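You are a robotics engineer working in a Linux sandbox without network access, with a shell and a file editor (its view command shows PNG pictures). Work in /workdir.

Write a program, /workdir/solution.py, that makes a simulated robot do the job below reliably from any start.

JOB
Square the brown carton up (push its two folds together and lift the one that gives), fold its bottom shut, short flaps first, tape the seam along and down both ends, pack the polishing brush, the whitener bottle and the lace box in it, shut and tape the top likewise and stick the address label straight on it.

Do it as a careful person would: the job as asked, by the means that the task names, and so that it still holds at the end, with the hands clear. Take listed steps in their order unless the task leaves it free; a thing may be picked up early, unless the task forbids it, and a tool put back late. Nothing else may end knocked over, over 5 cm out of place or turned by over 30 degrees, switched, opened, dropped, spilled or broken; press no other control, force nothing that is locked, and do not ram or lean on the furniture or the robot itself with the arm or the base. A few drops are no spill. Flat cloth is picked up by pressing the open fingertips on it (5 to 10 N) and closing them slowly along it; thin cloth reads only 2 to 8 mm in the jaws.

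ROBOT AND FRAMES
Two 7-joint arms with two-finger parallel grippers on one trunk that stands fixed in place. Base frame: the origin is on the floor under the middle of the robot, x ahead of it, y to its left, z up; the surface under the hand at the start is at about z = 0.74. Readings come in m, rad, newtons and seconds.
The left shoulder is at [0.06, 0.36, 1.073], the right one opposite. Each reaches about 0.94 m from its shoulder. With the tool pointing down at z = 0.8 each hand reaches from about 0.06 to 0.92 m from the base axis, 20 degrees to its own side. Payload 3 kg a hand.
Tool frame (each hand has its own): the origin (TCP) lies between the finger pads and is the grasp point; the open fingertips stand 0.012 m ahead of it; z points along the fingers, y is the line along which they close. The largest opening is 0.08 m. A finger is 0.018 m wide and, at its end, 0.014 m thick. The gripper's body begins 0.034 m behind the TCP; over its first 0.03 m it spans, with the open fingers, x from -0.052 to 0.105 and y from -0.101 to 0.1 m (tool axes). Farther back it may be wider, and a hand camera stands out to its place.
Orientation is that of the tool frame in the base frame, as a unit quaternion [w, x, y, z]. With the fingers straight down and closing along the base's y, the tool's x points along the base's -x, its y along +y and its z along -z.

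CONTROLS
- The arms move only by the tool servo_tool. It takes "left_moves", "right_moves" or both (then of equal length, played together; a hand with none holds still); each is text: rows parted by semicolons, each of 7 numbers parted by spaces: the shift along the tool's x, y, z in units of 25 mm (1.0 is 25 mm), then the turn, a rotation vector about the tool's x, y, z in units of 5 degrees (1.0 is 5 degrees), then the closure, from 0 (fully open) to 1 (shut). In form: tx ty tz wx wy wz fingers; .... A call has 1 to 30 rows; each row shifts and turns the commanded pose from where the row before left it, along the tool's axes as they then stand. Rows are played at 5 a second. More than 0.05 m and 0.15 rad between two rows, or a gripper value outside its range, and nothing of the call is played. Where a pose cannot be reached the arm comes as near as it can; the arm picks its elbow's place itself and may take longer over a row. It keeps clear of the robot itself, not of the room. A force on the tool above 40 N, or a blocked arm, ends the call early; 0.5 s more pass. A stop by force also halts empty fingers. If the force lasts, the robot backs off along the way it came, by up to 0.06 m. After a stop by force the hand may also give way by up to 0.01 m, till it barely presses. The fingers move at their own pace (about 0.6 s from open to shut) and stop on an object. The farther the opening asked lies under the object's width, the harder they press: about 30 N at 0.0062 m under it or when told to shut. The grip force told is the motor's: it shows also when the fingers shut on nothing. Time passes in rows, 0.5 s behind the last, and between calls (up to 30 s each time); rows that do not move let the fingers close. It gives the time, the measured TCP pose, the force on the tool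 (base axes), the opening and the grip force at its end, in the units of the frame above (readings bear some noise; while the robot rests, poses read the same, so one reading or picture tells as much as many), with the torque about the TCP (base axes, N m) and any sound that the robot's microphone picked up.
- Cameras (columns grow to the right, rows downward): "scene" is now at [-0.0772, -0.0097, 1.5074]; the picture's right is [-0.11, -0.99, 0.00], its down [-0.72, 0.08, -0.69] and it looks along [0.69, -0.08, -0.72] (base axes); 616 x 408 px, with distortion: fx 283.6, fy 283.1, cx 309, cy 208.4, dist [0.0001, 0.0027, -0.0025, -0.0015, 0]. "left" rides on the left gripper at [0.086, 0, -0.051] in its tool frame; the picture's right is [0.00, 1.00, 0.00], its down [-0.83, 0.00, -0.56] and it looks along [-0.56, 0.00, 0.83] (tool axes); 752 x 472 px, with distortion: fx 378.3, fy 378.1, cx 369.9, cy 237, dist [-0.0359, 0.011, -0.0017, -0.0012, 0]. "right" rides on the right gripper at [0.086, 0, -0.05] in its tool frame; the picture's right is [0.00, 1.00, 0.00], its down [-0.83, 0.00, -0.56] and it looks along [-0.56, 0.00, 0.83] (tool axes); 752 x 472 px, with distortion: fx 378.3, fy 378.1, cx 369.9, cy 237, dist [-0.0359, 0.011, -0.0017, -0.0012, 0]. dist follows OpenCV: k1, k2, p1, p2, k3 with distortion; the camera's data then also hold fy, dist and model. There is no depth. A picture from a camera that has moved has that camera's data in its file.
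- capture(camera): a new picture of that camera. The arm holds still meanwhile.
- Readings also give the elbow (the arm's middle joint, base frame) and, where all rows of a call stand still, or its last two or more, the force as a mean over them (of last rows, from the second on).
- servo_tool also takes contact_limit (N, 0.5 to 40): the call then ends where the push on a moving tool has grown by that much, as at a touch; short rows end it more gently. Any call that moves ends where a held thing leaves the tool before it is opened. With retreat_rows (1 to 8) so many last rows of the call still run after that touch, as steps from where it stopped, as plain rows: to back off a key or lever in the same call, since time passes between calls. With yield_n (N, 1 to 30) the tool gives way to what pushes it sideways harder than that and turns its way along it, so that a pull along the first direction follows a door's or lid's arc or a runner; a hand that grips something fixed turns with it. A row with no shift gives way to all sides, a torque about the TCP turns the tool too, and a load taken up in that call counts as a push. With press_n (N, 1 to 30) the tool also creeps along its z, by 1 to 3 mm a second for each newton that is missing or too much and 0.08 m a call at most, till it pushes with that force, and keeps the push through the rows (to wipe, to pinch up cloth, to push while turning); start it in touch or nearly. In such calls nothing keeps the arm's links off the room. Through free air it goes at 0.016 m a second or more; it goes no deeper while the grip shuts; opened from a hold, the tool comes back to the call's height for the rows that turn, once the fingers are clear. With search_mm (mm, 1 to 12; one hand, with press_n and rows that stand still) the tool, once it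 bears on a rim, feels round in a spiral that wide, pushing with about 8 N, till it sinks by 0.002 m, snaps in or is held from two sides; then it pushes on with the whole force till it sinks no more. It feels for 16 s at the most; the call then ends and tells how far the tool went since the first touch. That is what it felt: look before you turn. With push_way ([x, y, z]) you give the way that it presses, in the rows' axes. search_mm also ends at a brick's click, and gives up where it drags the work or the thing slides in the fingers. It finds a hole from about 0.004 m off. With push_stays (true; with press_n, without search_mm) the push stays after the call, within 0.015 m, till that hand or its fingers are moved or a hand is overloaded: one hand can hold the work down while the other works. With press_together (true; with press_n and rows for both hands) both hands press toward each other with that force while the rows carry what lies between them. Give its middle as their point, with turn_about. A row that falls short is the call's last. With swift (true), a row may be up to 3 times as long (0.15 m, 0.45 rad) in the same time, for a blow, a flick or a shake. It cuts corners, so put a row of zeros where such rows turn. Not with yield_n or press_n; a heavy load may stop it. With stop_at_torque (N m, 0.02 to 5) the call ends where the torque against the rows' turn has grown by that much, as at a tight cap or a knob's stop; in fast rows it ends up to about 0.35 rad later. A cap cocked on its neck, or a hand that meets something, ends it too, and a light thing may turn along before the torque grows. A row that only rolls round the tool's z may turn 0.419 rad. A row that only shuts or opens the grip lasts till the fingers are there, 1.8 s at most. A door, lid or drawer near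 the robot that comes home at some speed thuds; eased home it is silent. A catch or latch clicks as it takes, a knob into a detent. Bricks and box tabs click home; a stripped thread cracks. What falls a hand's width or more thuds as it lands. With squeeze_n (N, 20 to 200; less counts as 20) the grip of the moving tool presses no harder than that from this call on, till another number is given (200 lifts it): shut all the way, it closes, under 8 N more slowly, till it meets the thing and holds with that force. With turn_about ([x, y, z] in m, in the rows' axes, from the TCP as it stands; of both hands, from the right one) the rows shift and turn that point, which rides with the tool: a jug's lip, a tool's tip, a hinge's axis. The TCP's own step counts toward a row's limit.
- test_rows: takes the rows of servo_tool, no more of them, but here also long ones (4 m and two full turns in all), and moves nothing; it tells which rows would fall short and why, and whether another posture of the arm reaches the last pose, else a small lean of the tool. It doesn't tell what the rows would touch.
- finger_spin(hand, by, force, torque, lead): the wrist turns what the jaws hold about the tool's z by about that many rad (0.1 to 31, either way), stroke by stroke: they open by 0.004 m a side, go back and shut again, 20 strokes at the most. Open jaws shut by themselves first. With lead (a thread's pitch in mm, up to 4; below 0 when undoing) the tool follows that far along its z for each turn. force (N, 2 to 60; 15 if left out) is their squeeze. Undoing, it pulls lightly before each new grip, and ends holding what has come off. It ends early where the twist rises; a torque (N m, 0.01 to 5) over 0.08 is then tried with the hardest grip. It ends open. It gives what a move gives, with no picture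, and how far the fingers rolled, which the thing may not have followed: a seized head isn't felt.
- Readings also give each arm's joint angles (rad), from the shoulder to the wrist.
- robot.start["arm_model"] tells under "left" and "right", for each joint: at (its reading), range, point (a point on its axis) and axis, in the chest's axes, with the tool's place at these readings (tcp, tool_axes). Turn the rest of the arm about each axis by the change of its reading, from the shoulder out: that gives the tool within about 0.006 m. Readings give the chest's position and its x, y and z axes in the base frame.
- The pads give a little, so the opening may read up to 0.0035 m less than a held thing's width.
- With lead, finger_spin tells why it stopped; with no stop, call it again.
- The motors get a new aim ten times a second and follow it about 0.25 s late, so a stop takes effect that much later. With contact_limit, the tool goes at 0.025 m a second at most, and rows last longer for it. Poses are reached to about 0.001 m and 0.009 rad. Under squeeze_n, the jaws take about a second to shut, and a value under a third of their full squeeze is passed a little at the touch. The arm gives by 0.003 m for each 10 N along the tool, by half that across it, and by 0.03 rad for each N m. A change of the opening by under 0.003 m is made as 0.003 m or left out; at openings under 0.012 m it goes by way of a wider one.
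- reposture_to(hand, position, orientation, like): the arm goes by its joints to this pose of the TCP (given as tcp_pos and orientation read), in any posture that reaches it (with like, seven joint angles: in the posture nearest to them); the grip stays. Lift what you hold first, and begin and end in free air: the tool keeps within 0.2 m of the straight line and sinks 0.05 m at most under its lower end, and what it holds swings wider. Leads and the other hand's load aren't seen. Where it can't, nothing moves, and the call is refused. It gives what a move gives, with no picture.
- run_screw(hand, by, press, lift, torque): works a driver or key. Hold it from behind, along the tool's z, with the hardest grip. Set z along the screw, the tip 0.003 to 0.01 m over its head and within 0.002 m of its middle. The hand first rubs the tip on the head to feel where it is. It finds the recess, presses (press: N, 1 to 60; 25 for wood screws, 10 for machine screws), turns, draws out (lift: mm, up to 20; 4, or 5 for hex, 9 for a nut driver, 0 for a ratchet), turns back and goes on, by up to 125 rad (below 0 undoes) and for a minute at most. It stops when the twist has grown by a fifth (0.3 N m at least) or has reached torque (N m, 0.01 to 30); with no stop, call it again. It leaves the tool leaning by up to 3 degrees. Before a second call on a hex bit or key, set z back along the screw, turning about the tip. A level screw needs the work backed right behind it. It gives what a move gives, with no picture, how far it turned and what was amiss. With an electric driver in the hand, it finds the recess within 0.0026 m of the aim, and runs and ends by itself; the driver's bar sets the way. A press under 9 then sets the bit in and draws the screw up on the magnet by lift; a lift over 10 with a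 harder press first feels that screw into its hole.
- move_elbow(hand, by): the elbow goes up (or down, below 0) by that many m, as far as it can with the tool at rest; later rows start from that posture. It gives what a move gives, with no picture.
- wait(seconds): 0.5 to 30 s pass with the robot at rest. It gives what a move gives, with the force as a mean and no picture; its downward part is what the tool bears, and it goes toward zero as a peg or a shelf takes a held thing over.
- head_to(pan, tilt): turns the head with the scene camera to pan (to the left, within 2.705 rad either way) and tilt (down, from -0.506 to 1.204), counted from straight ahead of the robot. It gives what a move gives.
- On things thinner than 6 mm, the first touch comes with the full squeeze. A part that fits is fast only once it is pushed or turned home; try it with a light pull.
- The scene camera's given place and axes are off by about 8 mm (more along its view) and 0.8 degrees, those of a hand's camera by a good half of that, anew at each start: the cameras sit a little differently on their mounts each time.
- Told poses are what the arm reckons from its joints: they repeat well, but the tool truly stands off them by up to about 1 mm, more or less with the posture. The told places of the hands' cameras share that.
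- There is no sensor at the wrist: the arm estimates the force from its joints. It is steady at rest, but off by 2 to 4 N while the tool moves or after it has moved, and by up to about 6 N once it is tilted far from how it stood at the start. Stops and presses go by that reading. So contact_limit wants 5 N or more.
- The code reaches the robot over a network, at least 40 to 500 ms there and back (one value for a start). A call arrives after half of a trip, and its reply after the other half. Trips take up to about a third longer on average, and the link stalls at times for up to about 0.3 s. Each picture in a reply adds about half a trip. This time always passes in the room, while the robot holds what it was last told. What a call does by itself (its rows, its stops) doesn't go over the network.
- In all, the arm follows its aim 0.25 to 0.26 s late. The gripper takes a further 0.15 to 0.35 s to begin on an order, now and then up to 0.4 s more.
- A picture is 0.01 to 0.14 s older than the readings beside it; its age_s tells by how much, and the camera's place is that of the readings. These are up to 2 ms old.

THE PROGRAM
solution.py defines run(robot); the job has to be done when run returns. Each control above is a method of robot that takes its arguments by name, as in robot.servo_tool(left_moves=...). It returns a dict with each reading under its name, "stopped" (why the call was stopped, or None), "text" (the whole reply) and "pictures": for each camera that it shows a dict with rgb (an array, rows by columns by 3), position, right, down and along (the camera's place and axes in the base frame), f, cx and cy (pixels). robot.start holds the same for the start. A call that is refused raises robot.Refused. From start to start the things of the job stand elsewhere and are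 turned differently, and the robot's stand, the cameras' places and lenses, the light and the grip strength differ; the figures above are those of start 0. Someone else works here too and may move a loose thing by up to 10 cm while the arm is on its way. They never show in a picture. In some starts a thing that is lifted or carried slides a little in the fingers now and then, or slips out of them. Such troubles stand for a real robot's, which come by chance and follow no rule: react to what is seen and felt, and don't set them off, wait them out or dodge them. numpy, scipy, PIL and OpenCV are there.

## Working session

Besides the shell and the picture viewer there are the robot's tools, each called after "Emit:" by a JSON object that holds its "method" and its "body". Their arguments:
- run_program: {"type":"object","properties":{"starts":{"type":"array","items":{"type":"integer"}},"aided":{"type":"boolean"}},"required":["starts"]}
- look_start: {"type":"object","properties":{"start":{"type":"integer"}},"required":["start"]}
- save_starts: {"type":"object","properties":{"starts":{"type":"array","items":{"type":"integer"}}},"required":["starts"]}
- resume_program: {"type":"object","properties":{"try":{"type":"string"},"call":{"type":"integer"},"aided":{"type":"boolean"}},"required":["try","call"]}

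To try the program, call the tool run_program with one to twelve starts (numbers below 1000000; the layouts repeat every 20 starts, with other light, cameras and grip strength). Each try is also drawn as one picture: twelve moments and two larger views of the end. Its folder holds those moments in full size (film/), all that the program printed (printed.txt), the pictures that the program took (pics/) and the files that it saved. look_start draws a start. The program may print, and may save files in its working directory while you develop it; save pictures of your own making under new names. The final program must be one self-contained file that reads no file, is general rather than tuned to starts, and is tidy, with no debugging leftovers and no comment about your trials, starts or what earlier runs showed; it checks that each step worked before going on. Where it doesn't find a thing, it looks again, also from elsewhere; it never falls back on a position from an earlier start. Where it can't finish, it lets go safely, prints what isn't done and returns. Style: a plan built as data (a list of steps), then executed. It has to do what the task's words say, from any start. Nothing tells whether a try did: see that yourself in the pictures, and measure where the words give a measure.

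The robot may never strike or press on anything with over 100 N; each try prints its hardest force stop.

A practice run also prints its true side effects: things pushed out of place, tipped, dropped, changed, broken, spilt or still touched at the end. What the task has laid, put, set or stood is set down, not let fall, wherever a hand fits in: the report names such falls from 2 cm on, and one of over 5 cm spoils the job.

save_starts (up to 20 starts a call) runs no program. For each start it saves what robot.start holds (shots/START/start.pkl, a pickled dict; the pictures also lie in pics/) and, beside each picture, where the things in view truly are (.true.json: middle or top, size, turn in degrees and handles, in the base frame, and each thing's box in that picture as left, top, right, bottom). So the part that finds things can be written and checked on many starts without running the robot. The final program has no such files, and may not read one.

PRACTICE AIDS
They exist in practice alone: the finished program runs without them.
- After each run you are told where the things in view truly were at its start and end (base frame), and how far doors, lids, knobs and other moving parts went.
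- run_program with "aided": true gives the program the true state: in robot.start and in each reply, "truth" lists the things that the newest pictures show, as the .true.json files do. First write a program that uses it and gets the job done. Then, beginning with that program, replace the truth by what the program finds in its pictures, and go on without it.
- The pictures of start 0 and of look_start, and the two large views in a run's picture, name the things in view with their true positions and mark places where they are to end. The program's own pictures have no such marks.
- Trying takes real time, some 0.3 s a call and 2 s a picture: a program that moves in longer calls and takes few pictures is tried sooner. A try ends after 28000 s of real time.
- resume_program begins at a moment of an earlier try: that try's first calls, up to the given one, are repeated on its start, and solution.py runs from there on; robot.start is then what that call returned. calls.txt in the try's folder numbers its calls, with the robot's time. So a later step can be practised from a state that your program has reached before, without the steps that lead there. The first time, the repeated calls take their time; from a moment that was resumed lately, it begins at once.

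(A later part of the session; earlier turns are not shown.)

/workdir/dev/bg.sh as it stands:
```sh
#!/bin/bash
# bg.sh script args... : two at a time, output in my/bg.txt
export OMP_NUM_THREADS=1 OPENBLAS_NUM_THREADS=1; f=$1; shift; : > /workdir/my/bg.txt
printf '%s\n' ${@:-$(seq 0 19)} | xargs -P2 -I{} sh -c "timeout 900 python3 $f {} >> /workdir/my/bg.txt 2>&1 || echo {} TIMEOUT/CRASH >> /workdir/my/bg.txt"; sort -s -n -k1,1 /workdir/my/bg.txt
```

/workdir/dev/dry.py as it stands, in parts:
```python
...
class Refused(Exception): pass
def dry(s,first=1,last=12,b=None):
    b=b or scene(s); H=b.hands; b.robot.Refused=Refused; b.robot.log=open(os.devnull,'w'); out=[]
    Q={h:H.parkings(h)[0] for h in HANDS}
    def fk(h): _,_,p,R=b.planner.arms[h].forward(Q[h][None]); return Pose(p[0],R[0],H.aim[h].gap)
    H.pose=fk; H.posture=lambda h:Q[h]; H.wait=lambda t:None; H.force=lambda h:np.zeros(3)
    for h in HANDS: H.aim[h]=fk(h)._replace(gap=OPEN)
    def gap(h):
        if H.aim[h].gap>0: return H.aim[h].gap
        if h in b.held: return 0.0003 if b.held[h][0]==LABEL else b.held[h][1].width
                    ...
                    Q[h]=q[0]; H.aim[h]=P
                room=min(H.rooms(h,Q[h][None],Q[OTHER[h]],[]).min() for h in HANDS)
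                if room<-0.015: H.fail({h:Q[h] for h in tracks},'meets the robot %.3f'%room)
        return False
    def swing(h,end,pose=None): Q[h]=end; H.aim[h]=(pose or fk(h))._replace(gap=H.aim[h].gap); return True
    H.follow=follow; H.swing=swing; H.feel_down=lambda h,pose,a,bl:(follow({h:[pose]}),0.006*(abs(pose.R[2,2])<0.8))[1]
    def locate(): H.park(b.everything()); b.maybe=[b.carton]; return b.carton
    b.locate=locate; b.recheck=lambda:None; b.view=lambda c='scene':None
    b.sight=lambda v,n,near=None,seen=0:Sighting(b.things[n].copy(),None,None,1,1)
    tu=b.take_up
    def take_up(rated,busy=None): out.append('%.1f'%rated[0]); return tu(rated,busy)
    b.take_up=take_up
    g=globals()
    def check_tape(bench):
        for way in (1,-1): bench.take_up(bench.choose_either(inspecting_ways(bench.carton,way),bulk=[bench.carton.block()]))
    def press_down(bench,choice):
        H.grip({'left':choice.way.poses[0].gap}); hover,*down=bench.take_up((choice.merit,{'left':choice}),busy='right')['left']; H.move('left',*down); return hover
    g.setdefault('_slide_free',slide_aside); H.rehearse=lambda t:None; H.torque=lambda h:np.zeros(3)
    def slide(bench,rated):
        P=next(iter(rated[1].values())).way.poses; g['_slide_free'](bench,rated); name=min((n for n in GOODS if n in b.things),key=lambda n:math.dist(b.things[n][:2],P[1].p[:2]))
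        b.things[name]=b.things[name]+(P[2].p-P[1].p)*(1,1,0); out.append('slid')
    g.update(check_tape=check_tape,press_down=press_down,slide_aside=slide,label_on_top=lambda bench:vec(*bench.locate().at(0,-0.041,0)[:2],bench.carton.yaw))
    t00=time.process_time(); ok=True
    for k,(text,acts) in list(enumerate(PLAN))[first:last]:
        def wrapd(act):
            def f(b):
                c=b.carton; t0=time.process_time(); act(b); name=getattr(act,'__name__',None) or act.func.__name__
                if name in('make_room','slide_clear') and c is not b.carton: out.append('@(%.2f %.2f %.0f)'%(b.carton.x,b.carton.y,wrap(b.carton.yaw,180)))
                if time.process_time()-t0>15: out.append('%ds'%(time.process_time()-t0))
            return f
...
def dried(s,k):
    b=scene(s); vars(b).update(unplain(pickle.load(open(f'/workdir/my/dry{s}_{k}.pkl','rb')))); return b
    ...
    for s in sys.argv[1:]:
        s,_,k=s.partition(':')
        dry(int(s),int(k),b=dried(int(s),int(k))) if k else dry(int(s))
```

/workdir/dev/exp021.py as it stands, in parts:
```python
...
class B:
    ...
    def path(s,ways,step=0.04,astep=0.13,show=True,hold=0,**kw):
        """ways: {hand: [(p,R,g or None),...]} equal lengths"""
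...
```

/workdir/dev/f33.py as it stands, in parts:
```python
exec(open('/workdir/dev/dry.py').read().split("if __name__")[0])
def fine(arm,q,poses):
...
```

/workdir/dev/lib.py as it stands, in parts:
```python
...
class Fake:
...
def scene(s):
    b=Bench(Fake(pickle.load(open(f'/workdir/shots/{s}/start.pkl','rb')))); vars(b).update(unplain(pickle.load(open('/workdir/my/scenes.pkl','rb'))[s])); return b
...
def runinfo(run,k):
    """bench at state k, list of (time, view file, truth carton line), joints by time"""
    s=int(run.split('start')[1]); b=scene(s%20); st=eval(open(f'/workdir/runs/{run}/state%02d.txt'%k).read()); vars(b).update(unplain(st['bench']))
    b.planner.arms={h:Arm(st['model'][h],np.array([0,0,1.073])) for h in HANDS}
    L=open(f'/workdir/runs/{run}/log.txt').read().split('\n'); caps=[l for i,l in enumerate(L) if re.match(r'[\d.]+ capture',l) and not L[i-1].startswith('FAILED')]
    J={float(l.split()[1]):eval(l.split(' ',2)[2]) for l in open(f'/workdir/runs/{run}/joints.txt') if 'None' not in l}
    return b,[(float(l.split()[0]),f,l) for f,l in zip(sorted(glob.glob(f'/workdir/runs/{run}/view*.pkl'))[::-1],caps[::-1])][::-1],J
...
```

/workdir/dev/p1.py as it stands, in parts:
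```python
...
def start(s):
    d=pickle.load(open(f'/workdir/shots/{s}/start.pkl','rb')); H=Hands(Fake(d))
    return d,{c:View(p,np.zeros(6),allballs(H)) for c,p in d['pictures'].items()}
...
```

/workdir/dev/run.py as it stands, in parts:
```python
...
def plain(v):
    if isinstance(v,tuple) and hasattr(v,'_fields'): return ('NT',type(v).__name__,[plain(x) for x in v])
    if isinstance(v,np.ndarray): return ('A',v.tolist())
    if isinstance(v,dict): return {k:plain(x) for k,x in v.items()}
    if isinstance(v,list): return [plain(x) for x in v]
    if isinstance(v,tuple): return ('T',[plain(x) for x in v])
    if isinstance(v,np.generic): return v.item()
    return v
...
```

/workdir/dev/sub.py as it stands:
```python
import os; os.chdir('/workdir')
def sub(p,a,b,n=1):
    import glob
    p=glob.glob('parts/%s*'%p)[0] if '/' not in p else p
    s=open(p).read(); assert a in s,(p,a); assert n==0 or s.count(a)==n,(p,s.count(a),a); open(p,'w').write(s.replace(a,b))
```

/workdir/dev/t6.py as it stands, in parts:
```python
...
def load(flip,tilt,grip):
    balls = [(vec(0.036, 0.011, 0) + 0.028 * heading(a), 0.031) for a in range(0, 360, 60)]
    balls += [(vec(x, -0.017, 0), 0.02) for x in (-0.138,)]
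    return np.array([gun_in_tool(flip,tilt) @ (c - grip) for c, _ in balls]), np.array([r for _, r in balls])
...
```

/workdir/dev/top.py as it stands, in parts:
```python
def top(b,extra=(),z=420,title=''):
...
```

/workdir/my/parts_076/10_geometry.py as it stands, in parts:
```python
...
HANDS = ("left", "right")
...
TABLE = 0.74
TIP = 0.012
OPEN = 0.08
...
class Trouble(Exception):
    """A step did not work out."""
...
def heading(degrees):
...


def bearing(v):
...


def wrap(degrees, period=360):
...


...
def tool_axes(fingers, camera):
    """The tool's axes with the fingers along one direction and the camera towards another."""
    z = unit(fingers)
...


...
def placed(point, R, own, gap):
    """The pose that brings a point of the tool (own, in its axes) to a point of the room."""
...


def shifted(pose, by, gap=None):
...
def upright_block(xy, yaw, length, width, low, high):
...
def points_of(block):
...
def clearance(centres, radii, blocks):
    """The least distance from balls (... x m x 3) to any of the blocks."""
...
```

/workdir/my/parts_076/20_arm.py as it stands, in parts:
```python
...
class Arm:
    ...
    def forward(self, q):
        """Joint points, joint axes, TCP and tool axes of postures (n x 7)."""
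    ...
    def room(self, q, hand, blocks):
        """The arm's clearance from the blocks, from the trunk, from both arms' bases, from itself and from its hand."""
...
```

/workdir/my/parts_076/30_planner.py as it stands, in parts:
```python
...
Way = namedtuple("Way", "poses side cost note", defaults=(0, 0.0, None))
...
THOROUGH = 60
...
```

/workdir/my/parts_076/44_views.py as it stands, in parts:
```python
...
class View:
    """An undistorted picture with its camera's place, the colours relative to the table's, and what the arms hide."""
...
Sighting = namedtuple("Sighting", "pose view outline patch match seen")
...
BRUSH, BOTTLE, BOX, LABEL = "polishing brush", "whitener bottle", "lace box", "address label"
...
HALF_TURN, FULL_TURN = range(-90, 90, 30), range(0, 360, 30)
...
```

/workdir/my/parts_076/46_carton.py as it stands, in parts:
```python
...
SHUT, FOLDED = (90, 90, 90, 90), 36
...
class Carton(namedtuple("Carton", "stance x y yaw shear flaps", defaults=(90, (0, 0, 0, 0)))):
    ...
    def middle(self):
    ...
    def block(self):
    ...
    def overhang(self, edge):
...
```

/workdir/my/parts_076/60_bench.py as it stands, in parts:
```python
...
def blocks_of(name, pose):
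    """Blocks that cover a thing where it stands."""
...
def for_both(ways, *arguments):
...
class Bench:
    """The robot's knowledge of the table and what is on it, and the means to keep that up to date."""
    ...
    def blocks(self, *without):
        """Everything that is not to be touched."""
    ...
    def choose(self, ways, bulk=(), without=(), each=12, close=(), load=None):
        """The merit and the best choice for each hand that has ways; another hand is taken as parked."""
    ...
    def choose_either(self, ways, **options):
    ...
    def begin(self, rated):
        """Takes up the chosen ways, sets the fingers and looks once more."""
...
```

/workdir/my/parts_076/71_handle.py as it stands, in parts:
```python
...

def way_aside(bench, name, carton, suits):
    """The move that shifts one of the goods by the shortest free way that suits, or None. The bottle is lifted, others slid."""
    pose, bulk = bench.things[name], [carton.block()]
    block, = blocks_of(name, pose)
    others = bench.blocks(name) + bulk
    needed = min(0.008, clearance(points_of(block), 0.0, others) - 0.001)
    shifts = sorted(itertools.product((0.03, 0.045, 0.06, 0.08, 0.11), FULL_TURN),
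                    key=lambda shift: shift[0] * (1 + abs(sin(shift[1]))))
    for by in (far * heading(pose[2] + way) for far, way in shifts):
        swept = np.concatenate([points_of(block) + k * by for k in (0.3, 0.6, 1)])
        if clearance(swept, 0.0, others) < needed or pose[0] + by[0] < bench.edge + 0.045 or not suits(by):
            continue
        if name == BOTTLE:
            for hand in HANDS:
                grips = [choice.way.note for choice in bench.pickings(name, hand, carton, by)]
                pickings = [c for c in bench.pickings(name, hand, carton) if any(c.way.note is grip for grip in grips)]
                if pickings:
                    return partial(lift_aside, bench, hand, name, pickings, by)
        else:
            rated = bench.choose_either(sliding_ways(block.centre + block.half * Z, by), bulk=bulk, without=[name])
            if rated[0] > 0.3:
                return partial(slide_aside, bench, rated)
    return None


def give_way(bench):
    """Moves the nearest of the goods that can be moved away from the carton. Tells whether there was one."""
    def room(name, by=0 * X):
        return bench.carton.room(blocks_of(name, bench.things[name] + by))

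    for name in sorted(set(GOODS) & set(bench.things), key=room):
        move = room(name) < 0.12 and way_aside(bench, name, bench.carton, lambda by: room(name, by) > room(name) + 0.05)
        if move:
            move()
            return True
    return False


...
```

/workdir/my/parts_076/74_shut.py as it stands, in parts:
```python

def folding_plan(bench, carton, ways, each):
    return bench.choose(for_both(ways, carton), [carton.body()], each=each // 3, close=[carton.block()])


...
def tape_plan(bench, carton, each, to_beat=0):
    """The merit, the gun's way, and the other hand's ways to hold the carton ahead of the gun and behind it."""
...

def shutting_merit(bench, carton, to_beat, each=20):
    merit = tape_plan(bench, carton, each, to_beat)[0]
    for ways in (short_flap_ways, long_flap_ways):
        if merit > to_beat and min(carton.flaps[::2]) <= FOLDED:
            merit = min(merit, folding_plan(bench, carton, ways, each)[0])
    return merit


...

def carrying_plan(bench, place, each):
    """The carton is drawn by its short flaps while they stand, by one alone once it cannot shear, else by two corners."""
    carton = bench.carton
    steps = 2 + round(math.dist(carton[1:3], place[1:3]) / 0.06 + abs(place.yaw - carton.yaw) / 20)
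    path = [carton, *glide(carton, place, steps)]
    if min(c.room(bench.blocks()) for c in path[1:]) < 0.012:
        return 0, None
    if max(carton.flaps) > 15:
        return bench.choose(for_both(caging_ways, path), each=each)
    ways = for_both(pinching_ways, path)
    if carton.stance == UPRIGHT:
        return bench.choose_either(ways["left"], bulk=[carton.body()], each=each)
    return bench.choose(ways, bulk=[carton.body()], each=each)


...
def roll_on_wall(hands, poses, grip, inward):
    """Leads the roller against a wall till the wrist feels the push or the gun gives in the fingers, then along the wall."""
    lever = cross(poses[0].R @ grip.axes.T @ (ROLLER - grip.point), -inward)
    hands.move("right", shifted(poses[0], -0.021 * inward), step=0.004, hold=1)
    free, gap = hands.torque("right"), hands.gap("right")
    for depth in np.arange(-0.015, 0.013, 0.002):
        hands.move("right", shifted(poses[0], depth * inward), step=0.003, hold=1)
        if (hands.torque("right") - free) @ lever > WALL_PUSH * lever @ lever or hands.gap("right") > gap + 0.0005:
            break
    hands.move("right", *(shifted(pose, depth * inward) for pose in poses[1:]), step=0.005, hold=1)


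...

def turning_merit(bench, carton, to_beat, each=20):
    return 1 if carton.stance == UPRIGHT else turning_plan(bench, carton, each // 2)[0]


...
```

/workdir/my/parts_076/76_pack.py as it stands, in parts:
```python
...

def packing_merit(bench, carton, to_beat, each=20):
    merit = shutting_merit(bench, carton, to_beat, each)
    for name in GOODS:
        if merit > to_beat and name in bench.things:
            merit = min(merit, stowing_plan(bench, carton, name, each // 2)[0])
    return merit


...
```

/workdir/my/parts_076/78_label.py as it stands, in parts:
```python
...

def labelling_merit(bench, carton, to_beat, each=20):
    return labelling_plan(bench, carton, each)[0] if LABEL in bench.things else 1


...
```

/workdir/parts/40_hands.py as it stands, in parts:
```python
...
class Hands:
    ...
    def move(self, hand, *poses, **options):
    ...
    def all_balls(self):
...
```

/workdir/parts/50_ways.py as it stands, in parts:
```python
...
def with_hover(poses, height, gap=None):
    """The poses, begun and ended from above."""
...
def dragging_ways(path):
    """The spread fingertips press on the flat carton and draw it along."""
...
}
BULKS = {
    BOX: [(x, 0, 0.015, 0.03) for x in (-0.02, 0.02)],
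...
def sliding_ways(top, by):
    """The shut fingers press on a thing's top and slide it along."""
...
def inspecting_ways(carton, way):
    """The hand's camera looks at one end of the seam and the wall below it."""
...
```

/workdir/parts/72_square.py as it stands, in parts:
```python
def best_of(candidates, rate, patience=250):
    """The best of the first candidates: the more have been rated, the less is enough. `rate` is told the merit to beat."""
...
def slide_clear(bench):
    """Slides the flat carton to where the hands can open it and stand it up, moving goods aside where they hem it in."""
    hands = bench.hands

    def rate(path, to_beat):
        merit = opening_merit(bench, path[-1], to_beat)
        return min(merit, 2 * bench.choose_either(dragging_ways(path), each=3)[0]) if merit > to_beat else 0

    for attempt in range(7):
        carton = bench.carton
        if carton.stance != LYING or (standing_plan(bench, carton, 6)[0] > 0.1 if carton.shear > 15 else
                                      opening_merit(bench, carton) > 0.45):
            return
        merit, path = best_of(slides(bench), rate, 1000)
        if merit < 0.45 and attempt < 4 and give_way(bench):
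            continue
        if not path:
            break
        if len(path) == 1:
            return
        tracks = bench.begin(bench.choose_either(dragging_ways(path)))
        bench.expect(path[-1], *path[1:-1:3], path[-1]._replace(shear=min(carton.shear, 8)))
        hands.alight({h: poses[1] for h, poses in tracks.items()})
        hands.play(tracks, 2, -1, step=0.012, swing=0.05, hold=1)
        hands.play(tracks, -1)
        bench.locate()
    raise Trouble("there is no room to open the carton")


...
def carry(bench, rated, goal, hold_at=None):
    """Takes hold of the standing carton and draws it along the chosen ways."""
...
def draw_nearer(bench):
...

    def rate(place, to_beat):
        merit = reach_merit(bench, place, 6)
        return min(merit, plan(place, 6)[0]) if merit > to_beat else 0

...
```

View /workdir/my/m.png

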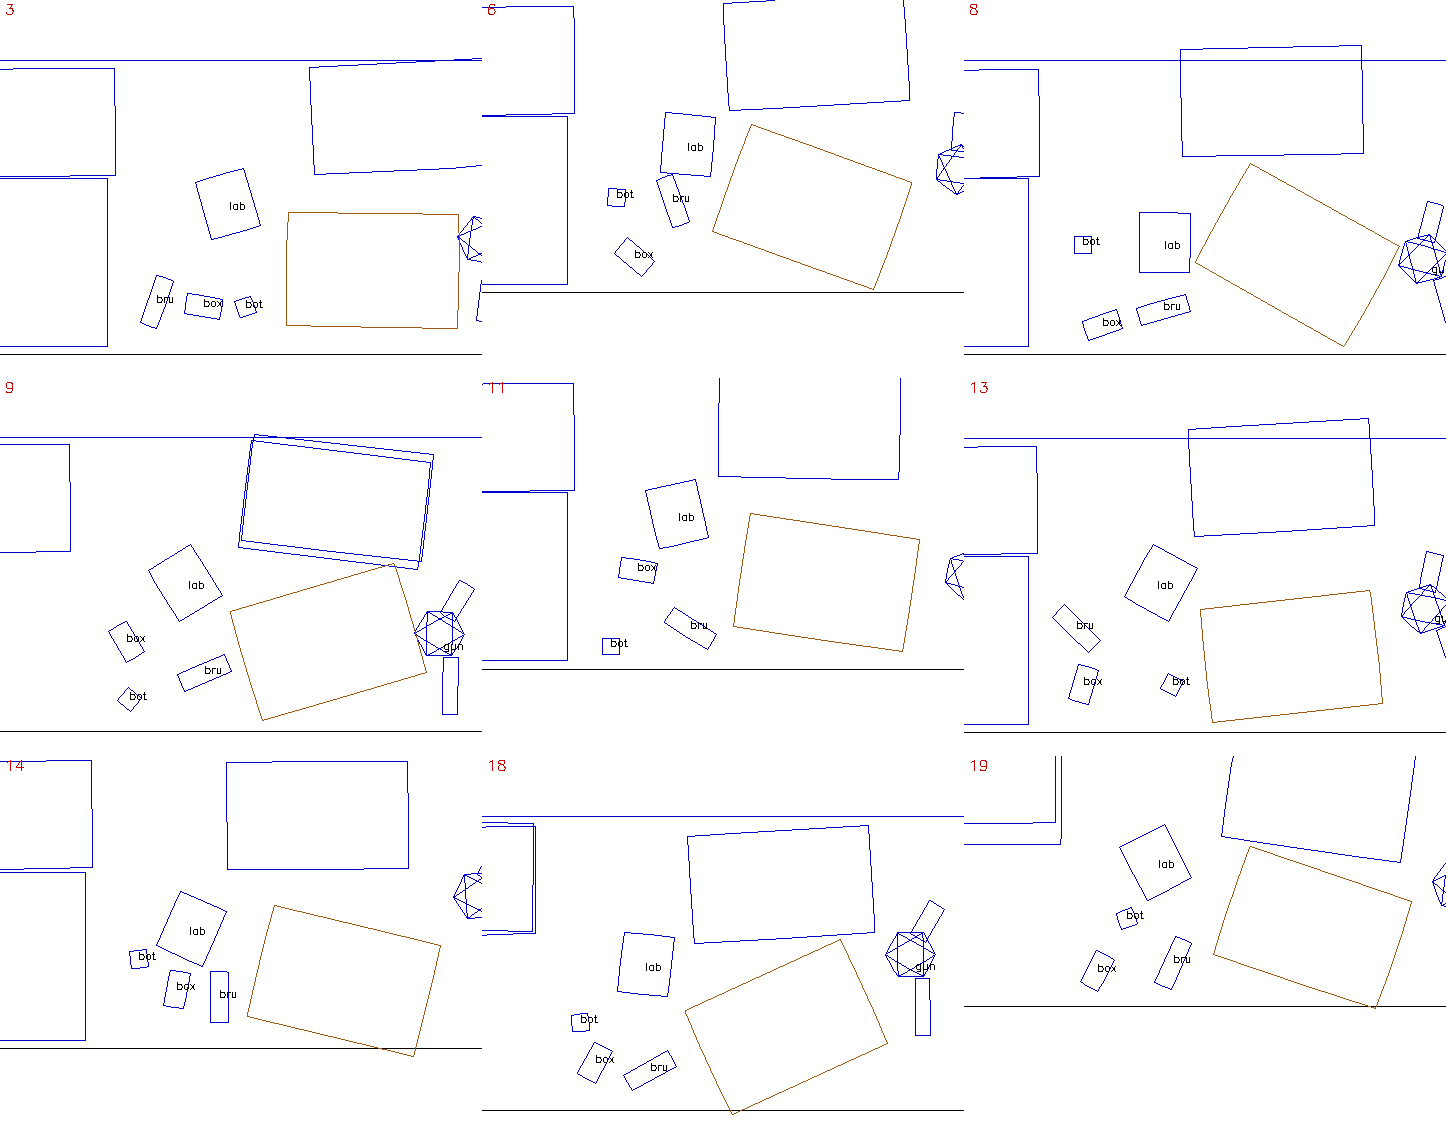

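```bash
cd /workdir && python3 - <<'E'
exec(open('/workdir/dev/sub.py').read())
sub('dev/dry.py',"b.sight=lambda v,n,near=None,seen=0:Sighting(b.things[n].copy(),None,None,1,1)","b.sight=lambda v,n,near=None,seen=0:Sighting(b.things[n].copy(),None,None,None,1,1)")
sub('dev/dry.py',"""        for way in (1,-1): bench.take_up(bench.choose_either(inspecting_ways(bench.carton,way),bulk=[bench.carton.block()]))
""","""        for way in (1,-1): bench.take_up(bench.choose_either(inspecting_ways(bench.carton,way),bulk=[bench.carton.block()]))
        return True
""")
sub('dev/dry.py',"g.update(check_tape=check_tape","g.update(tape_is_whole=check_tape")
sub('dev/dry.py',"def dry(s,first=1,last=12,b=None):","def dry(s,first=1,last=13,b=None):")
sub('dev/dry.py',"def swing(h,end,pose=None)","def swing(h,end,pose=None,halvings=1)")
sub('dev/dry.py',"if name in('make_room','slide_clear') and c is not b.carton","if name in('make_room','slide_clear','true_up') and c is not b.carton")
sub('dev/dry.py',"""        s,_,k=s.partition(':')
        dry(int(s),int(k),b=dried(int(s),int(k))) if k else dry(int(s))""","""        s,k,e=(s+'::').split(':')[:3]
        dry(int(s),int(k or 1),int(e or 13),b=dried(int(s),int(k)) if k and k!='1' else None)""")
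sub('74',"""    hands.move("right", *(shifted(pose, depth * inward) for pose in poses[1:]), step=0.005, hold=1)""",
"""    hands.move("right", *(shifted(pose, (depth + 0.003) * inward) for pose in poses), step=0.005, hold=1)""")
E
python3 - <<'E'
exec(open('/workdir/dev/lib.py').read())
S=pickle.load(open('/workdir/my/scenes.pkl','rb'))
for s in range(20):
    b=scene(s)
    if b.fixed[-1].half[2]>0.1:
        print(s,end=' ')
        st=pickle.load(open(f'/workdir/shots/{s}/start.pkl','rb')); bb=Bench(Fake(st))
        v=View(st['pictures']['scene'],np.zeros(6),bb.hands.all_balls())
        y=max(p[1] for p in b.things.values())
        b.fixed[-1]=upright_block((b.edge+0.22,y+0.13+0.39),0,0.4,0.8,TABLE,TABLE+0.03)
        S[s].update(plain(dict(fixed=b.fixed)))
pickle.dump(S,open('/workdir/my/scenes.pkl','wb'))
E
timeout 570 dev/bg.sh dev/dry.py 3::3 6::3 8::3 9::3 18::3 19::3 11::3 13::3 14::3
```

```text
2 5 7 9 12 16 18 19 3 OK 25s |1 @(0.41 -0.34 -36) @(0.43 -0.30 -51) 1.1 |2 @(0.47 -0.24 50) 0.7
6 OK 39s |1 @(0.56 -0.30 80) @(0.52 -0.24 80) 0.9 |2 @(0.55 -0.16 30) 29s 0.7
8 OK 51s |1 @(0.43 -0.28 -49) 24s @(0.43 -0.28 -49) 0.7 |2 @(0.50 -0.24 50) 23s 0.9
9 OK 12s |1 @(0.42 -0.24 -28) @(0.44 -0.19 -13) 0.6 |2 @(0.50 -0.20 40) 0.8
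11 OK 7s |1 @(0.60 -0.27 81) 0.9 |2 @(0.53 -0.16 30) 1.0
13 OK 30s |1 @(0.42 -0.31 81) @(0.39 -0.25 66) 0.6 |2 @(0.53 -0.20 40) 1.0
14 OK 31s |1 @(0.55 -0.35 81) @(0.50 -0.28 81) 1.1 |2 @(0.52 -0.20 30) 15s 0.8
18 OK 53s |1 @(0.44 -0.19 -80) 17s @(0.44 -0.19 -80) 1.0 |2 @(0.47 -0.20 50) 32s 0.7
19 OK 201s |1 @(0.66 -0.33 81) @(0.61 -0.29 81) 0.9 |2 slid @(0.62 -0.16 -40) 58s ['there is no place to work on the carton', 'there is no place to work on the carton'] 1.0
```

```bash
cd /workdir && cat > dev/f51.py <<'E'
# drags: hand's turn/shift against the carton's
exec(open('/workdir/dev/lib.py').read())
for run in sorted(r.split('/')[-1] for r in glob.glob('/workdir/runs/%s_start*'%sys.argv[1])):
    try: b,caps,J=runinfo(run,1)
    except Exception: continue
    L=open(f'/workdir/runs/{run}/log.txt').read().split('\n'); on=False; last=None; pend=None; prev=None
    for l in L:
        if l.startswith('##'): on='slide_clear' in l
        m=re.search(r"capture.*\} \[(.*?)\] (\S+)/",l)
        if m and 'scene' in l:
            t=(np.array(eval(m[1])),float(m[2]))
            if pend and on: print(run[-7:],pend,'carton turned %.0f'%wrap(t[1]-last[1])); pend=None
            last=t
        m=re.match(r"([\d.]+) servo_tool \{'(left|right)_moves': (\d+)",l)
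        if m and on:
            h=m[2]; q=J.get(float(m[1]))
            if q:
                _,_,p,R=b.planner.arms[h].forward(np.array(q[h])[None]); p,R=p[0],R[0]
                F=re.search(h[0]+r" p\[.*?\] F(\[.*?\])",l)[1]
                if prev and prev[0]==h and p[2]<0.765 and prev[1][2]<0.765 and math.dist(p[:2],prev[1][:2])+abs(wrap(bearing(R[:,0])-bearing(prev[2][:,0])))/500>0.008:
                    pend=(pend or '')+' %s moved %.3f turned %.0f F0 %s F %s;'%(h,math.dist(p[:2],prev[1][:2]),wrap(bearing(R[:,0])-bearing(prev[2][:,0])),prev[3],F)
                prev=(h,p,R,F)
E
python3 dev/f51.py 076
```

```text
start68  left moved 0.045 turned 15 F0 [-2.1, 3.4, 11.3] F [-3.3, -2.9, 10.6]; carton turned 8
```

```bash
cd /workdir && grep -n "slide_clear" runs/076_start68/log.txt | cut -c1-200 | head -5; awk '/^## 1 slide_clear/{n++} n==2' runs/076_start68/log.txt | head -28 | cut -c1-230
```

```text
27:## 1 slide_clear
44:FAILED 1 slide_clear t=84 Trouble('stopped in row 19 (right hand): the force on the tool passed its limit at 40 N (the readings are from after the stop); the commanded pose is now the measured one'
46:#= 1 slide_clear t=84 real 145 cpu 31 lying 0.4741 -0.2925 yaw -119.3 sh 2.0 fl [-0.  0.  0. -0.] | [0.516, -0.218, 0.742] -120.0/0 LW=2 
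53:## 1 slide_clear
164:FAILED 1 slide_clear t=461 Trouble('there is no room to open the carton') ['slide_clear:1930']
## 1 slide_clear
124.0 reposture_to {'hand': 'right'} l p[0.4, 0.5199, 1.2197] F[-1.1, 0.3, 0.3] g80.1/0 r p[0.5223, -0.2539, 1.0549] F[0.8, -0.5, -1.6] g80.1/0 []
125.8 reposture_to {'hand': 'right'} l p[0.3997, 0.5204, 1.2197] F[-0.7, 0.5, -0.6] g80.1/0 r p[0.364, 0.0234, 0.8695] F[0.6, -1.2, -1.0] g80.1/0 []
126.5 reposture_to {'hand': 'left'} l p[0.3998, 0.5203, 1.2197] F[-0.7, 0.5, -0.6] g80.1/0 r p[0.3644, 0.0232, 0.8698] F[0.7, -1.2, -1.0] g80.1/0 []
126.5 test_rows {'right_moves': 3} l pNone FNone g0.0/0 r pNone FNone g0.0/0 ['every row is in reach']
128.6 servo_tool {'right_moves': 3} l p[0.4, 0.52, 1.2197] F[-0.7, 0.5, -0.6] g80.1/0 r p[0.3644, 0.0232, 0.8698] F[0.9, -1.1, -1.2] g0.0/25 []
128.6 capture {'camera': 'scene'} [0.516, -0.218, 0.742] -120.0/0 LW=2
131.6 servo_tool {'right_moves': 7} l p[0.3999, 0.52, 1.2198] F[-0.1, -0.3, 0.3] g80.1/0 r p[0.3643, 0.0233, 0.8116] F[0.2, -1.0, 0.9] g0.0/25 []
132.5 servo_tool {'right_moves': 2} l p[0.4, 0.52, 1.2197] F[0.0, -0.3, 0.2] g80.1/0 r p[0.3645, 0.0233, 0.8085] F[0.3, 0.3, -0.3] g0.0/25 []
133.5 servo_tool {'right_moves': 2} l p[0.4, 0.52, 1.2197] F[0.0, -0.2, 0.2] g80.1/0 r p[0.3644, 0.0232, 0.8061] F[0.6, -0.8, 0.2] g0.0/25 []
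134.5 servo_tool {'right_moves': 2} l p[0.4, 0.52, 1.2197] F[0.0, -0.2, 0.2] g80.1/0 r p[0.3646, 0.0235, 0.8026] F[0.5, -0.5, 0.8] g0.0/25 []
135.4 servo_tool {'right_moves': 2} l p[0.3999, 0.52, 1.2197] F[0.0, -0.3, 0.2] g80.1/0 r p[0.3644, 0.0233, 0.7997] F[-0.3, -0.5, 0.1] g0.0/26 []
136.4 servo_tool {'right_moves': 2} l p[0.4, 0.52, 1.2197] F[0.0, -0.2, 0.2] g80.1/0 r p[0.3643, 0.0231, 0.7971] F[0.0, 0.2, -0.1] g0.0/25 []
137.4 servo_tool {'right_moves': 2} l p[0.4, 0.52, 1.2197] F[-0.1, -0.2, 0.3] g80.1/0 r p[0.3647, 0.0233, 0.7936] F[0.0, 0.9, 0.2] g0.0/25 []
138.3 servo_tool {'right_moves': 2} l p[0.3999, 0.52, 1.2197] F[-0.1, -0.2, 0.3] g80.1/0 r p[0.3644, 0.023, 0.7907] F[0.6, -0.2, 0.6] g0.0/24 []
139.3 servo_tool {'right_moves': 2} l p[0.3999, 0.52, 1.2198] F[0.0, -0.2, 0.3] g80.1/0 r p[0.3645, 0.0232, 0.7904] F[-0.3, -2.0, 8.0] g0.0/25 []
144.3 servo_tool {'right_moves': 22} l p[0.4, 0.52, 1.2197] F[0.1, -0.1, -0.4] g80.1/0 r p[0.3043, 0.0332, 0.7875] F[1.8, -0.1, -1.0] g0.0/25 []
145.4 servo_tool {'right_moves': 3} l p[0.4001, 0.52, 1.2196] F[-0.5, 0.3, 0.0] g80.1/0 r p[0.3042, 0.033, 0.8696] F[0.3, -0.2, -2.3] g0.0/25 []
147.9 reposture_to {'hand': 'right'} l p[0.4, 0.5201, 1.2197] F[-0.6, 0.4, 0.2] g80.1/0 r p[0.504, -0.2285, 1.0503] F[-0.7, -0.1, -2.5] g0.0/25 []
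149.8 reposture_to {'hand': 'right'} l p[0.4002, 0.5197, 1.2197] F[-0.9, 0.4, 0.1] g80.1/0 r p[0.3998, -0.5191, 1.2198] F[1.6, -0.4, -0.9] g0.0/25 []
150.6 reposture_to {'hand': 'left'} l p[0.3999, 0.5202, 1.2197] F[-1.1, 0.2, -0.3] g80.1/0 r p[0.3999, -0.5189, 1.2199] F[1.9, -0.3, -0.8] g0.0/25 []
150.6 capture {'camera': 'scene'} [0.516, -0.218, 0.742] -120.0/0 
183.0 reposture_to {'hand': 'right'} l p[0.4001, 0.52, 1.2197] F[-1.4, 0.4, 0.7] g80.1/0 r p[0.5215, -0.235, 1.0583] F[0.5, -0.6, -0.5] g0.0/25 []
184.6 reposture_to {'hand': 'right'} l p[0.3998, 0.5205, 1.2196] F[0.0, 0.8, 0.8] g80.1/0 r p[0.3629, 0.0362, 0.8696] F[1.9, 0.5, -0.5] g0.0/25 []
185.4 reposture_to {'hand': 'left'} l p[0.4, 0.52, 1.2197] F[0.1, 1.1, 0.6] g80.1/0 r p[0.3624, 0.0361, 0.87] F[1.7, -0.1, -1.1] g0.0/25 []
185.4 test_rows {'right_moves': 3} l pNone FNone g0.0/0 r pNone FNone g0.0/0 ['every row is in reach']
186.6 servo_tool {'right_moves': 3} l p[0.4, 0.52, 1.2197] F[0.1, 1.1, 0.6] g80.1/0 r p[0.3624, 0.0361, 0.87] F[1.9, -0.1, -1.1] g0.0/25 []
186.6 capture {'camera': 'scene'} [0.516, -0.218, 0.742] -120.0/0 LW=2
```

```bash
cd /workdir && python3 - <<'E'
exec(open('/workdir/dev/lib.py').read())
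run='076_start68'; b,caps,J=runinfo(run,1)
for l in open(f'/workdir/runs/{run}/log.txt'):
    m=re.match(r"([\d.]+) (\w+)",l)
    if not m or not 190<float(m[1])<660: continue
    if m[2]=='capture':
        t=l.split('} ')[1].strip()
        if t!=globals().get('last'): print(m[1],t)
        last=t
    elif m[2]=='servo_tool':
        for h in HANDS:
            _,_,p,R=b.planner.arms[h].forward(np.array(J[float(m[1])][h])[None])
            if p[0][2]<0.768: print('   ',m[1],h,p[0],'%.0f'%bearing(R[0][:,0]),re.search(h[0]+r" p\[.*?\] F(\[.*?\])",l)[1])
E
```

```text
210.0 [0.516, -0.218, 0.742] -120.0/0
247.1 [0.516, -0.218, 0.742] -120.0/0 LW=2
    250.0 left [ 0.474 -0.292  0.767] 151 [-0.6, -0.6, 1.6]
    252.0 left [ 0.476 -0.292  0.766] 151 [-2.0, 1.2, 9.3]
    258.0 left [ 0.417 -0.277  0.765] -144 [2.5, -1.5, 9.4]
264.6 [0.435, -0.206, 0.742] -105.0/0
299.9 [0.435, -0.206, 0.742] -105.0/0 LW=2
    302.9 left [ 0.418 -0.289  0.767] 31 [-0.3, 0.0, 1.3]
    304.8 left [ 0.419 -0.29   0.765] 32 [-2.9, 0.5, 9.7]
    309.6 left [ 0.418 -0.292  0.765] 81 [-3.9, -2.7, 9.4]
316.0 [0.407, -0.215, 0.742] -92.0/0
346.9 [0.407, -0.215, 0.742] -92.0/0 LW=2
    349.9 left [ 0.402 -0.3    0.767] 133 [-0.8, 1.7, 1.8]
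    351.9 left [ 0.402 -0.301  0.765] 133 [-0.3, 4.0, 11.7]
    355.8 left [ 0.417 -0.286  0.765] 172 [-3.2, -3.7, 9.2]
360.9 [0.407, -0.204, 0.742] -88.0/0
396.2 [0.407, -0.204, 0.742] -88.0/0 LW=2
    399.2 left [ 0.41  -0.286  0.767] 48 [-0.6, -0.6, 2.1]
    401.2 left [ 0.41  -0.288  0.766] 48 [-2.6, 3.1, 11.1]
    405.2 left [ 0.396 -0.289  0.766] 87 [-0.3, -3.5, 9.7]
411.5 [0.372, -0.215, 0.742] -76.0/0
448.1 [0.372, -0.215, 0.742] -76.0/0 LW=2
    451.2 left [ 0.392 -0.297  0.767] 61 [-0.5, -0.2, 2.1]
    453.2 left [ 0.393 -0.298  0.766] 61 [-2.1, 2.9, 10.9]
    456.3 left [ 0.392 -0.285  0.765] 91 [0.0, -4.0, 8.6]
461.3 [0.361, -0.212, 0.742] -69.0/0
499.3 [0.361, -0.212, 0.742] -69.0/0 LW=2
    502.4 left [ 0.39  -0.291  0.766] 112 [-0.5, -0.2, 1.4]
    504.4 left [ 0.39  -0.292  0.766] 112 [-2.3, 1.2, 9.8]
    507.1 left [ 0.391 -0.279  0.765] 137 [-0.5, -4.9, 9.5]
513.4 [0.352, -0.205, 0.742] -64.0/0
544.8 [0.352, -0.205, 0.742] -64.0/0 LW=2
    548.0 left [ 0.388 -0.281  0.768] 72 [-0.7, 0.3, 2.1]
    550.0 left [ 0.388 -0.282  0.765] 72 [-2.1, 3.4, 11.3]
    552.0 left [ 0.431 -0.269  0.765] 87 [-3.3, -2.9, 10.6]
557.5 [0.376, -0.201, 0.742] -56.0/0
572.2 [0.376, -0.201, 0.742] -56.0/0 LW=2
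    575.2 left [ 0.421 -0.271  0.767] 80 [-1.1, 0.5, 2.2]
    577.2 left [ 0.422 -0.272  0.766] 79 [-2.9, 4.0, 11.1]
    578.8 left [ 0.422 -0.273  0.765] 89 [-1.3, 2.7, 11.2]
585.1 [0.373, -0.205, 0.742] -55.0/0
598.2 [0.373, -0.205, 0.742] -55.0/0 LW=2
    601.1 left [ 0.421 -0.275  0.768] 82 [-1.2, 0.4, 3.0]
    603.1 left [ 0.421 -0.275  0.766] 81 [-3.2, 4.5, 11.7]
    604.7 left [ 0.423 -0.275  0.765] 91 [-1.9, 0.8, 11.2]
611.0 [0.371, -0.207, 0.742] -53.0/0
622.2 [0.371, -0.207, 0.742] -53.0/0 LW=2
    625.7 left [ 0.279 -0.097  0.761] 128 [-0.8, 0.1, 1.0]
    625.7 right [ 0.561 -0.454  0.767] 129 [0.6, 0.3, -0.9]
    627.7 left [ 0.279 -0.098  0.754] 128 [-1.1, 0.1, 1.5]
    627.7 right [ 0.561 -0.454  0.759] 129 [0.3, 0.6, -0.4]
    629.5 left [ 0.287 -0.109  0.754] 128 [-12.7, 14.4, 5.3]
    629.5 right [ 0.553 -0.445  0.761] 128 [13.0, -13.5, -2.2]
    632.6 left [ 0.288 -0.109  0.753] 128 [-8.8, 7.2, 2.2]
    639.0 left [ 0.275 -0.092  0.758] 128 [-3.5, 3.2, 3.8]
    643.5 left [ 0.282 -0.101  0.757] 128 [-0.3, 0.7, 1.5]
651.4 [0.374, -0.209, 0.742] -52.0/0
```

```bash
cd /workdir && f=$(ls runs/067_start*/solution.py | head -1); awk '/^def dragging_ways/,/^def opening_ways/' $f; awk '/^def slide_clear/,/^def open_carton/' $f
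```

```text
def dragging_ways(path, hand):
    """The shut fingers press on the flat carton and draw it along."""
    end = -1 if hand == "left" else 1
    ways = []
    for yaw, nearer in itertools.product((0, 45, -45, 90, -90), (0, 0.07)):
        spots = [c.middle + end * (0.14 - 0.0005 * abs(yaw)) * c.along - nearer * c.across for c in path]
        poses = [placed(spot + (TABLE + 0.008 + 0.002 * end) * Z, tool_axes(-Z, -end * heading(c.yaw + yaw)), TIP * Z, 0.0)
                 for spot, c in zip(spots, path)]
        ways.append(Way(with_hover(poses, 0.08), cost=0.003 * abs(yaw) + 2 * nearer))
    return ways


def opening_ways(carton, hand):
def slide_clear(bench):
    """Slides the flat carton to where the hands can open it and stand it up."""
    hands = bench.hands

    def rate(path, to_beat):
        merit = opening_merit(bench, path[-1], to_beat)
        return min(merit, 2 * bench.choose(for_both(dragging_ways, path), each=4)[0]) if merit > to_beat else 0

    def room(name, by=0 * X):
        return bench.carton.room(blocks_of(name, bench.things[name] + by))

    for _ in range(6):
        if bench.carton.shear > 15 or opening_merit(bench, bench.carton) > 0.45:
            return
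        merit, path = best_of(slides(bench), rate, 1000)
        if not path:
            nearest = min(GOODS, key=room)
            move_aside(bench, nearest, lambda by: room(nearest, by) > room(nearest) + 0.06)
            continue
        if len(path) == 1:
            return
        tracks = bench.begin(bench.choose(for_both(dragging_ways, path)))
        bench.expect(path[-1], *path[1:-1:3])
        hands.alight({h: poses[1] for h, poses in tracks.items()})
        hands.play(tracks, 2, -1, step=0.012, swing=0.05, hold=1)
        hands.play(tracks, -1)
        bench.locate()
    raise Trouble("there is no room to open the carton")


def open_carton(bench):
```

```bash
cd /workdir && python3 - <<'E'
exec(open('/workdir/dev/sub.py').read())
import re
def between(p,a,b,new):
    import glob
    p=glob.glob('parts/%s*'%p)[0]; s=open(p).read(); i=s.index(a); j=s.index(b,i); open(p,'w').write(s[:i]+new+s[j:])
between('50','def dragging_ways','def opening_ways','''def dragging_ways(path, hand=None):
    """Fingertips press on the flat carton and draw it along: each hand's near its own end, or one hand's in the middle."""
    end = {"left": -1, "right": 1, None: 0}[hand]
    ways = []
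    for yaw, inward, nearer in itertools.product(range(0, 360, 45), (0, 0.05), (0, 0.07)):
        poses = [placed(c.middle + (0.14 * end - inward * (end or 1)) * c.along - nearer * c.across
                        + (TABLE + 0.008 + 0.002 * end) * Z, tool_axes(-Z, heading(c.yaw + yaw)), TIP * Z, 0.0 if end else OPEN)
                 for c in path]
        ways.append(Way(with_hover(poses, 0.08), cost=2 * math.hypot(inward, nearer)))
    return ways


''')
sub('72','''def slide_clear(bench):''','''def dragging_plan(bench, path, each):
    """One hand can shift the flat carton, but it takes two to turn it."""
    rated = bench.choose(for_both(dragging_ways, path), each=each)
    if rated[0] < 0.3 and abs(path[-1].yaw - path[0].yaw) < 6:
        return bench.choose_either(dragging_ways(path), each=each)
    return rated


def slide_clear(bench):''')
sub('72','2 * bench.choose_either(dragging_ways(path), each=3)[0]','2 * dragging_plan(bench, path, 3)[0]')
sub('72','bench.begin(bench.choose_either(dragging_ways(path)))','bench.begin(dragging_plan(bench, path, 12))')
between('71','def way_aside','def give_way','''def way_aside(bench, name, carton, suits):
    """The move that shifts one of the goods by the shortest way that suits, or None. What no hand can lift is slid."""
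    pose, bulk = bench.things[name], [carton.block()]
    block, = blocks_of(name, pose)
    others = bench.blocks(name) + bulk
    needed = min(0.008, clearance(points_of(block), 0.0, others) - 0.001)

    def shifts(ways, stations):
        for far, way in itertools.product((0.03, 0.045, 0.06, 0.08, 0.11), ways):
            by = far * heading(pose[2] + way)
            swept = np.concatenate([points_of(block) + k * by for k in stations])
            if clearance(swept, 0.0, others) > needed and pose[0] + by[0] > bench.edge + 0.045 and suits(by):
                yield by

    for hand in HANDS:
        for by in shifts(FULL_TURN, (1,)) if bench.pickings(name, hand, carton) else ():
            grips = [choice.way.note for choice in bench.pickings(name, hand, carton, by)]
            pickings = [c for c in bench.pickings(name, hand, carton) if any(c.way.note is grip for grip in grips)]
            if pickings:
                return partial(lift_aside, bench, hand, name, pickings, by)
    for by in shifts(SLIDES[name], (0.3, 0.6, 1)):
        rated = bench.choose_either(sliding_ways(block.centre + block.half * Z, by), bulk=bulk, without=[name])
        if rated[0] > 0.3:
            return partial(slide_aside, bench, rated)
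    return None


''')
sub('50','''BULKS = {''','''SLIDES = {BOX: (0, 180, 30, 150, 210, 330, 60, 120, 240, 300, 90, 270), BRUSH: (0, 180, 20, 160, 200, 340), BOTTLE: ()}
BULKS = {''')
between('74','def shutting_merit','def carrying_plan','''def shutting_merit(bench, carton, to_beat, each):
    """A place that suits the taping as well as the folding saves a move in between."""
    merit = tape_plan(bench, carton, each, to_beat)[0]
    if min(carton.flaps[::2]) <= FOLDED:
        merit = max(merit, MAKESHIFT)
        for ways in (short_flap_ways, long_flap_ways):
            if merit > to_beat:
                merit = min(merit, folding_plan(bench, carton, ways, each)[0])
    return merit


def work_places(bench):
    """Free places for the standing carton, those first that mostly suit both arms: ahead, aslant and wholly on the table."""
    places = [bench.carton._replace(x=bench.edge + x, y=y, yaw=bench.carton.yaw + wrap(yaw - bench.carton.yaw, 180), shear=90)
              for x in np.arange(0.105, 0.32, 0.025) for y in np.arange(-0.4, 0.05, 0.04) for yaw in range(0, 180, 10)]
    places.sort(key=lambda c: math.hypot(c.x - 0.5, c.y + 0.18) + 0.003 * abs(wrap(c.yaw - 25, 180))
                + 0.15 * (c.overhang(bench.edge) > 0.01))
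    return (c for c in places if c.overhang(bench.edge) < 0.04 and c.room(bench.blocks()) > 0.02)


''')
between('74','    def rate(place, to_beat):\n        merit = merit_of','def press_down','''    def rate(each, place, to_beat):
        merit = merit_of(bench, place, to_beat, each)
        return min(merit, 2 * carrying_plan(bench, place, each // 5)[0]) if merit > to_beat else 0

    for attempt, enough in enumerate((wanted, min(wanted, 0.3), 0.2, 0.1, 0.1)):
        here = merit_of(bench, bench.carton, 0, THOROUGH)
        if here > enough:
            return
        merit, place = best_of(work_places(bench), partial(rate, min(20 + 20 * attempt, THOROUGH)))
        if merit > 1.2 * here:
            carry(bench, carrying_plan(bench, place, THOROUGH), place)
        elif here > 0.1:
            return
        elif attempt and not give_way(bench):
            break
    raise Trouble("there is no place to work on the carton")


''')
sub('74','''
def folding_plan(''','''
MAKESHIFT = 0.26


def folding_plan(''')
sub('74','def turning_merit(bench, carton, to_beat, each=20)','def turning_merit(bench, carton, to_beat, each)')
sub('76','''def packing_merit(bench, carton, to_beat, each=20):
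    merit = shutting_merit(bench, carton, to_beat, each)
''','''def packing_merit(bench, carton, to_beat, each):
    merit = max(shutting_merit(bench, carton, to_beat, each), 0.9 * MAKESHIFT)
''')
sub('78','def labelling_merit(bench, carton, to_beat, each=20)','def labelling_merit(bench, carton, to_beat, each)')
E
cat >> dev/sub.py <<'E'
def between(p,a,b,new):
    import glob
    p=glob.glob('parts/%s*'%p)[0]; s=open(p).read(); i=s.index(a); j=s.index(b,i) if b else len(s); open(p,'w').write(s[:i]+new+s[j:])
E
sed -i 's/timeout 900/timeout 1500/' dev/bg.sh; dev/bg.sh dev/dry.py 19 8 9 18 0 1 2 3 4 5 6 7 10 11 12 13 14 15 16 17
```

```text
Still running in the background as job /tmp/bash_jobs.1000/cb37fdd14ef4 (pid 14422).
```

```bash
cd /workdir && cat dev/z.py | head -30; grep -n "FAILED\|slipped" runs/076_start75/printed.txt | cut -c1-200 | head; grep -n "capture" runs/076_start75/log.txt | awk -F'[: ]' '$2>660' | cut -c1-60 | head -12; grep -i -A1 "gun" runs/076_start75/*.txt | grep -v "log.txt\|state\|printed" | cut -c1-300 | head
```

```text
import sys,glob,os
from PIL import Image
# z.py RUN:START:TIME[h][:l,t,r,b] ... the picture nearest to a robot time (h: hand cameras only, s: scene only)
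if os.path.exists('/workdir/my/m.png'): os.remove('/workdir/my/m.png')
ims=[]
for a in sys.argv[1:]:
    r,s,n,*box=a.split(':'); d=f'/workdir/runs/{r}_start{s}'; caps=[float(l.split()[0]) for l in open(d+'/log.txt') if l[0].isdigit() and ' capture ' in l[:18]]; T=dict(zip(sorted(int(os.path.basename(f).split('_')[0]) for f in glob.glob(d+'/pics/*.png'))[::-1],caps[::-1]))
    fs=[f for f in glob.glob(d+'/pics/*.png') if n[-1] not in 'hs' or ('scene' in f)==(n[-1]=='s')]; t=lambda f:T.get(int(os.path.basename(f).split('_')[0]),0)
    f=min(fs,key=lambda f:abs(t(f)-float(n.rstrip('hs'))))
    im=Image.open(f).convert('RGB'); print(f.split('/')[-1],t(f),end='; ')
    if 'scene' not in f: im=im.rotate(180)
    if box: im=im.crop(tuple(map(int,box[0].split(','))))
    s=min(560/im.width,370/im.height); ims.append(im.resize((int(im.width*s),int(im.height*s)),Image.LANCZOS))
W=Image.new('RGB',(560*min(2,len(ims)),370*((len(ims)+1)//2)))
for k,im in enumerate(ims): W.paste(im,(560*(k%2),370*(k//2)))
W.save('/workdir/my/m.png')
1:FAILED 3 tape_seam t=652 Trouble('the tape does not hold the seam') ['tape_seam:2182']
3:FAILED 3 tape_seam t=691 Trouble('stopped in row 8 (right hand): the held thing left the tool; the commanded pose is now the measured one') ['tape_seam:2162', 'take:1700', 'shift:455', 'move:452', '
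5:The tape gun has slipped out of the right hand.
6:FAILED 3 need t=737 Trouble('the tape gun is not to be found') ['need:1826']
8:FAILED 3 need t=773 Trouble('the tape gun is not to be found') ['need:1826']
10:FAILED 3 need t=812 Trouble('the tape gun is not to be found') ['need:1826']
12:FAILED 3 need t=844 Trouble('the tape gun is not to be found') ['need:1826']
14:FAILED 3 need t=883 Trouble('the tape gun is not to be found') ['need:1826']
338:661.8 capture {'camera': 'right'} [0.422, -0.108, 0.876]
342:668.3 capture {'camera': 'left'} [0.422, -0.108, 0.876] 
350:680.5 capture {'camera': 'scene'} [0.422, -0.108, 0.876]
351:680.5 capture {'camera': 'right'} [0.422, -0.108, 0.876]
357:691.0 capture {'camera': 'scene'} [0.422, -0.108, 0.876]
364:701.0 capture {'camera': 'scene'} [0.422, -0.108, 0.876]
365:701.0 capture {'camera': 'scene'} [0.422, -0.108, 0.876]
367:704.6 capture {'camera': 'right'} [0.422, -0.108, 0.876]
369:707.6 capture {'camera': 'right'} [0.422, -0.108, 0.876]
372:713.9 capture {'camera': 'left'} [0.422, -0.108, 0.876] 
374:717.0 capture {'camera': 'left'} [0.422, -0.108, 0.876] 
377:719.4 capture {'camera': 'left'} [0.422, -0.108, 0.876] 
--
--
--
--
--
--
--
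--
```

```bash
cd /workdir && python3 dev/z.py 076:75:680.5h 076:75:704.6h 076:75:701s:400,150,616,300 076:75:707.6h
```

```text
330_right.png 680.5; 344_right.png 704.6; 342_scene.png 701.0; 346_right.png 707.6; 
```

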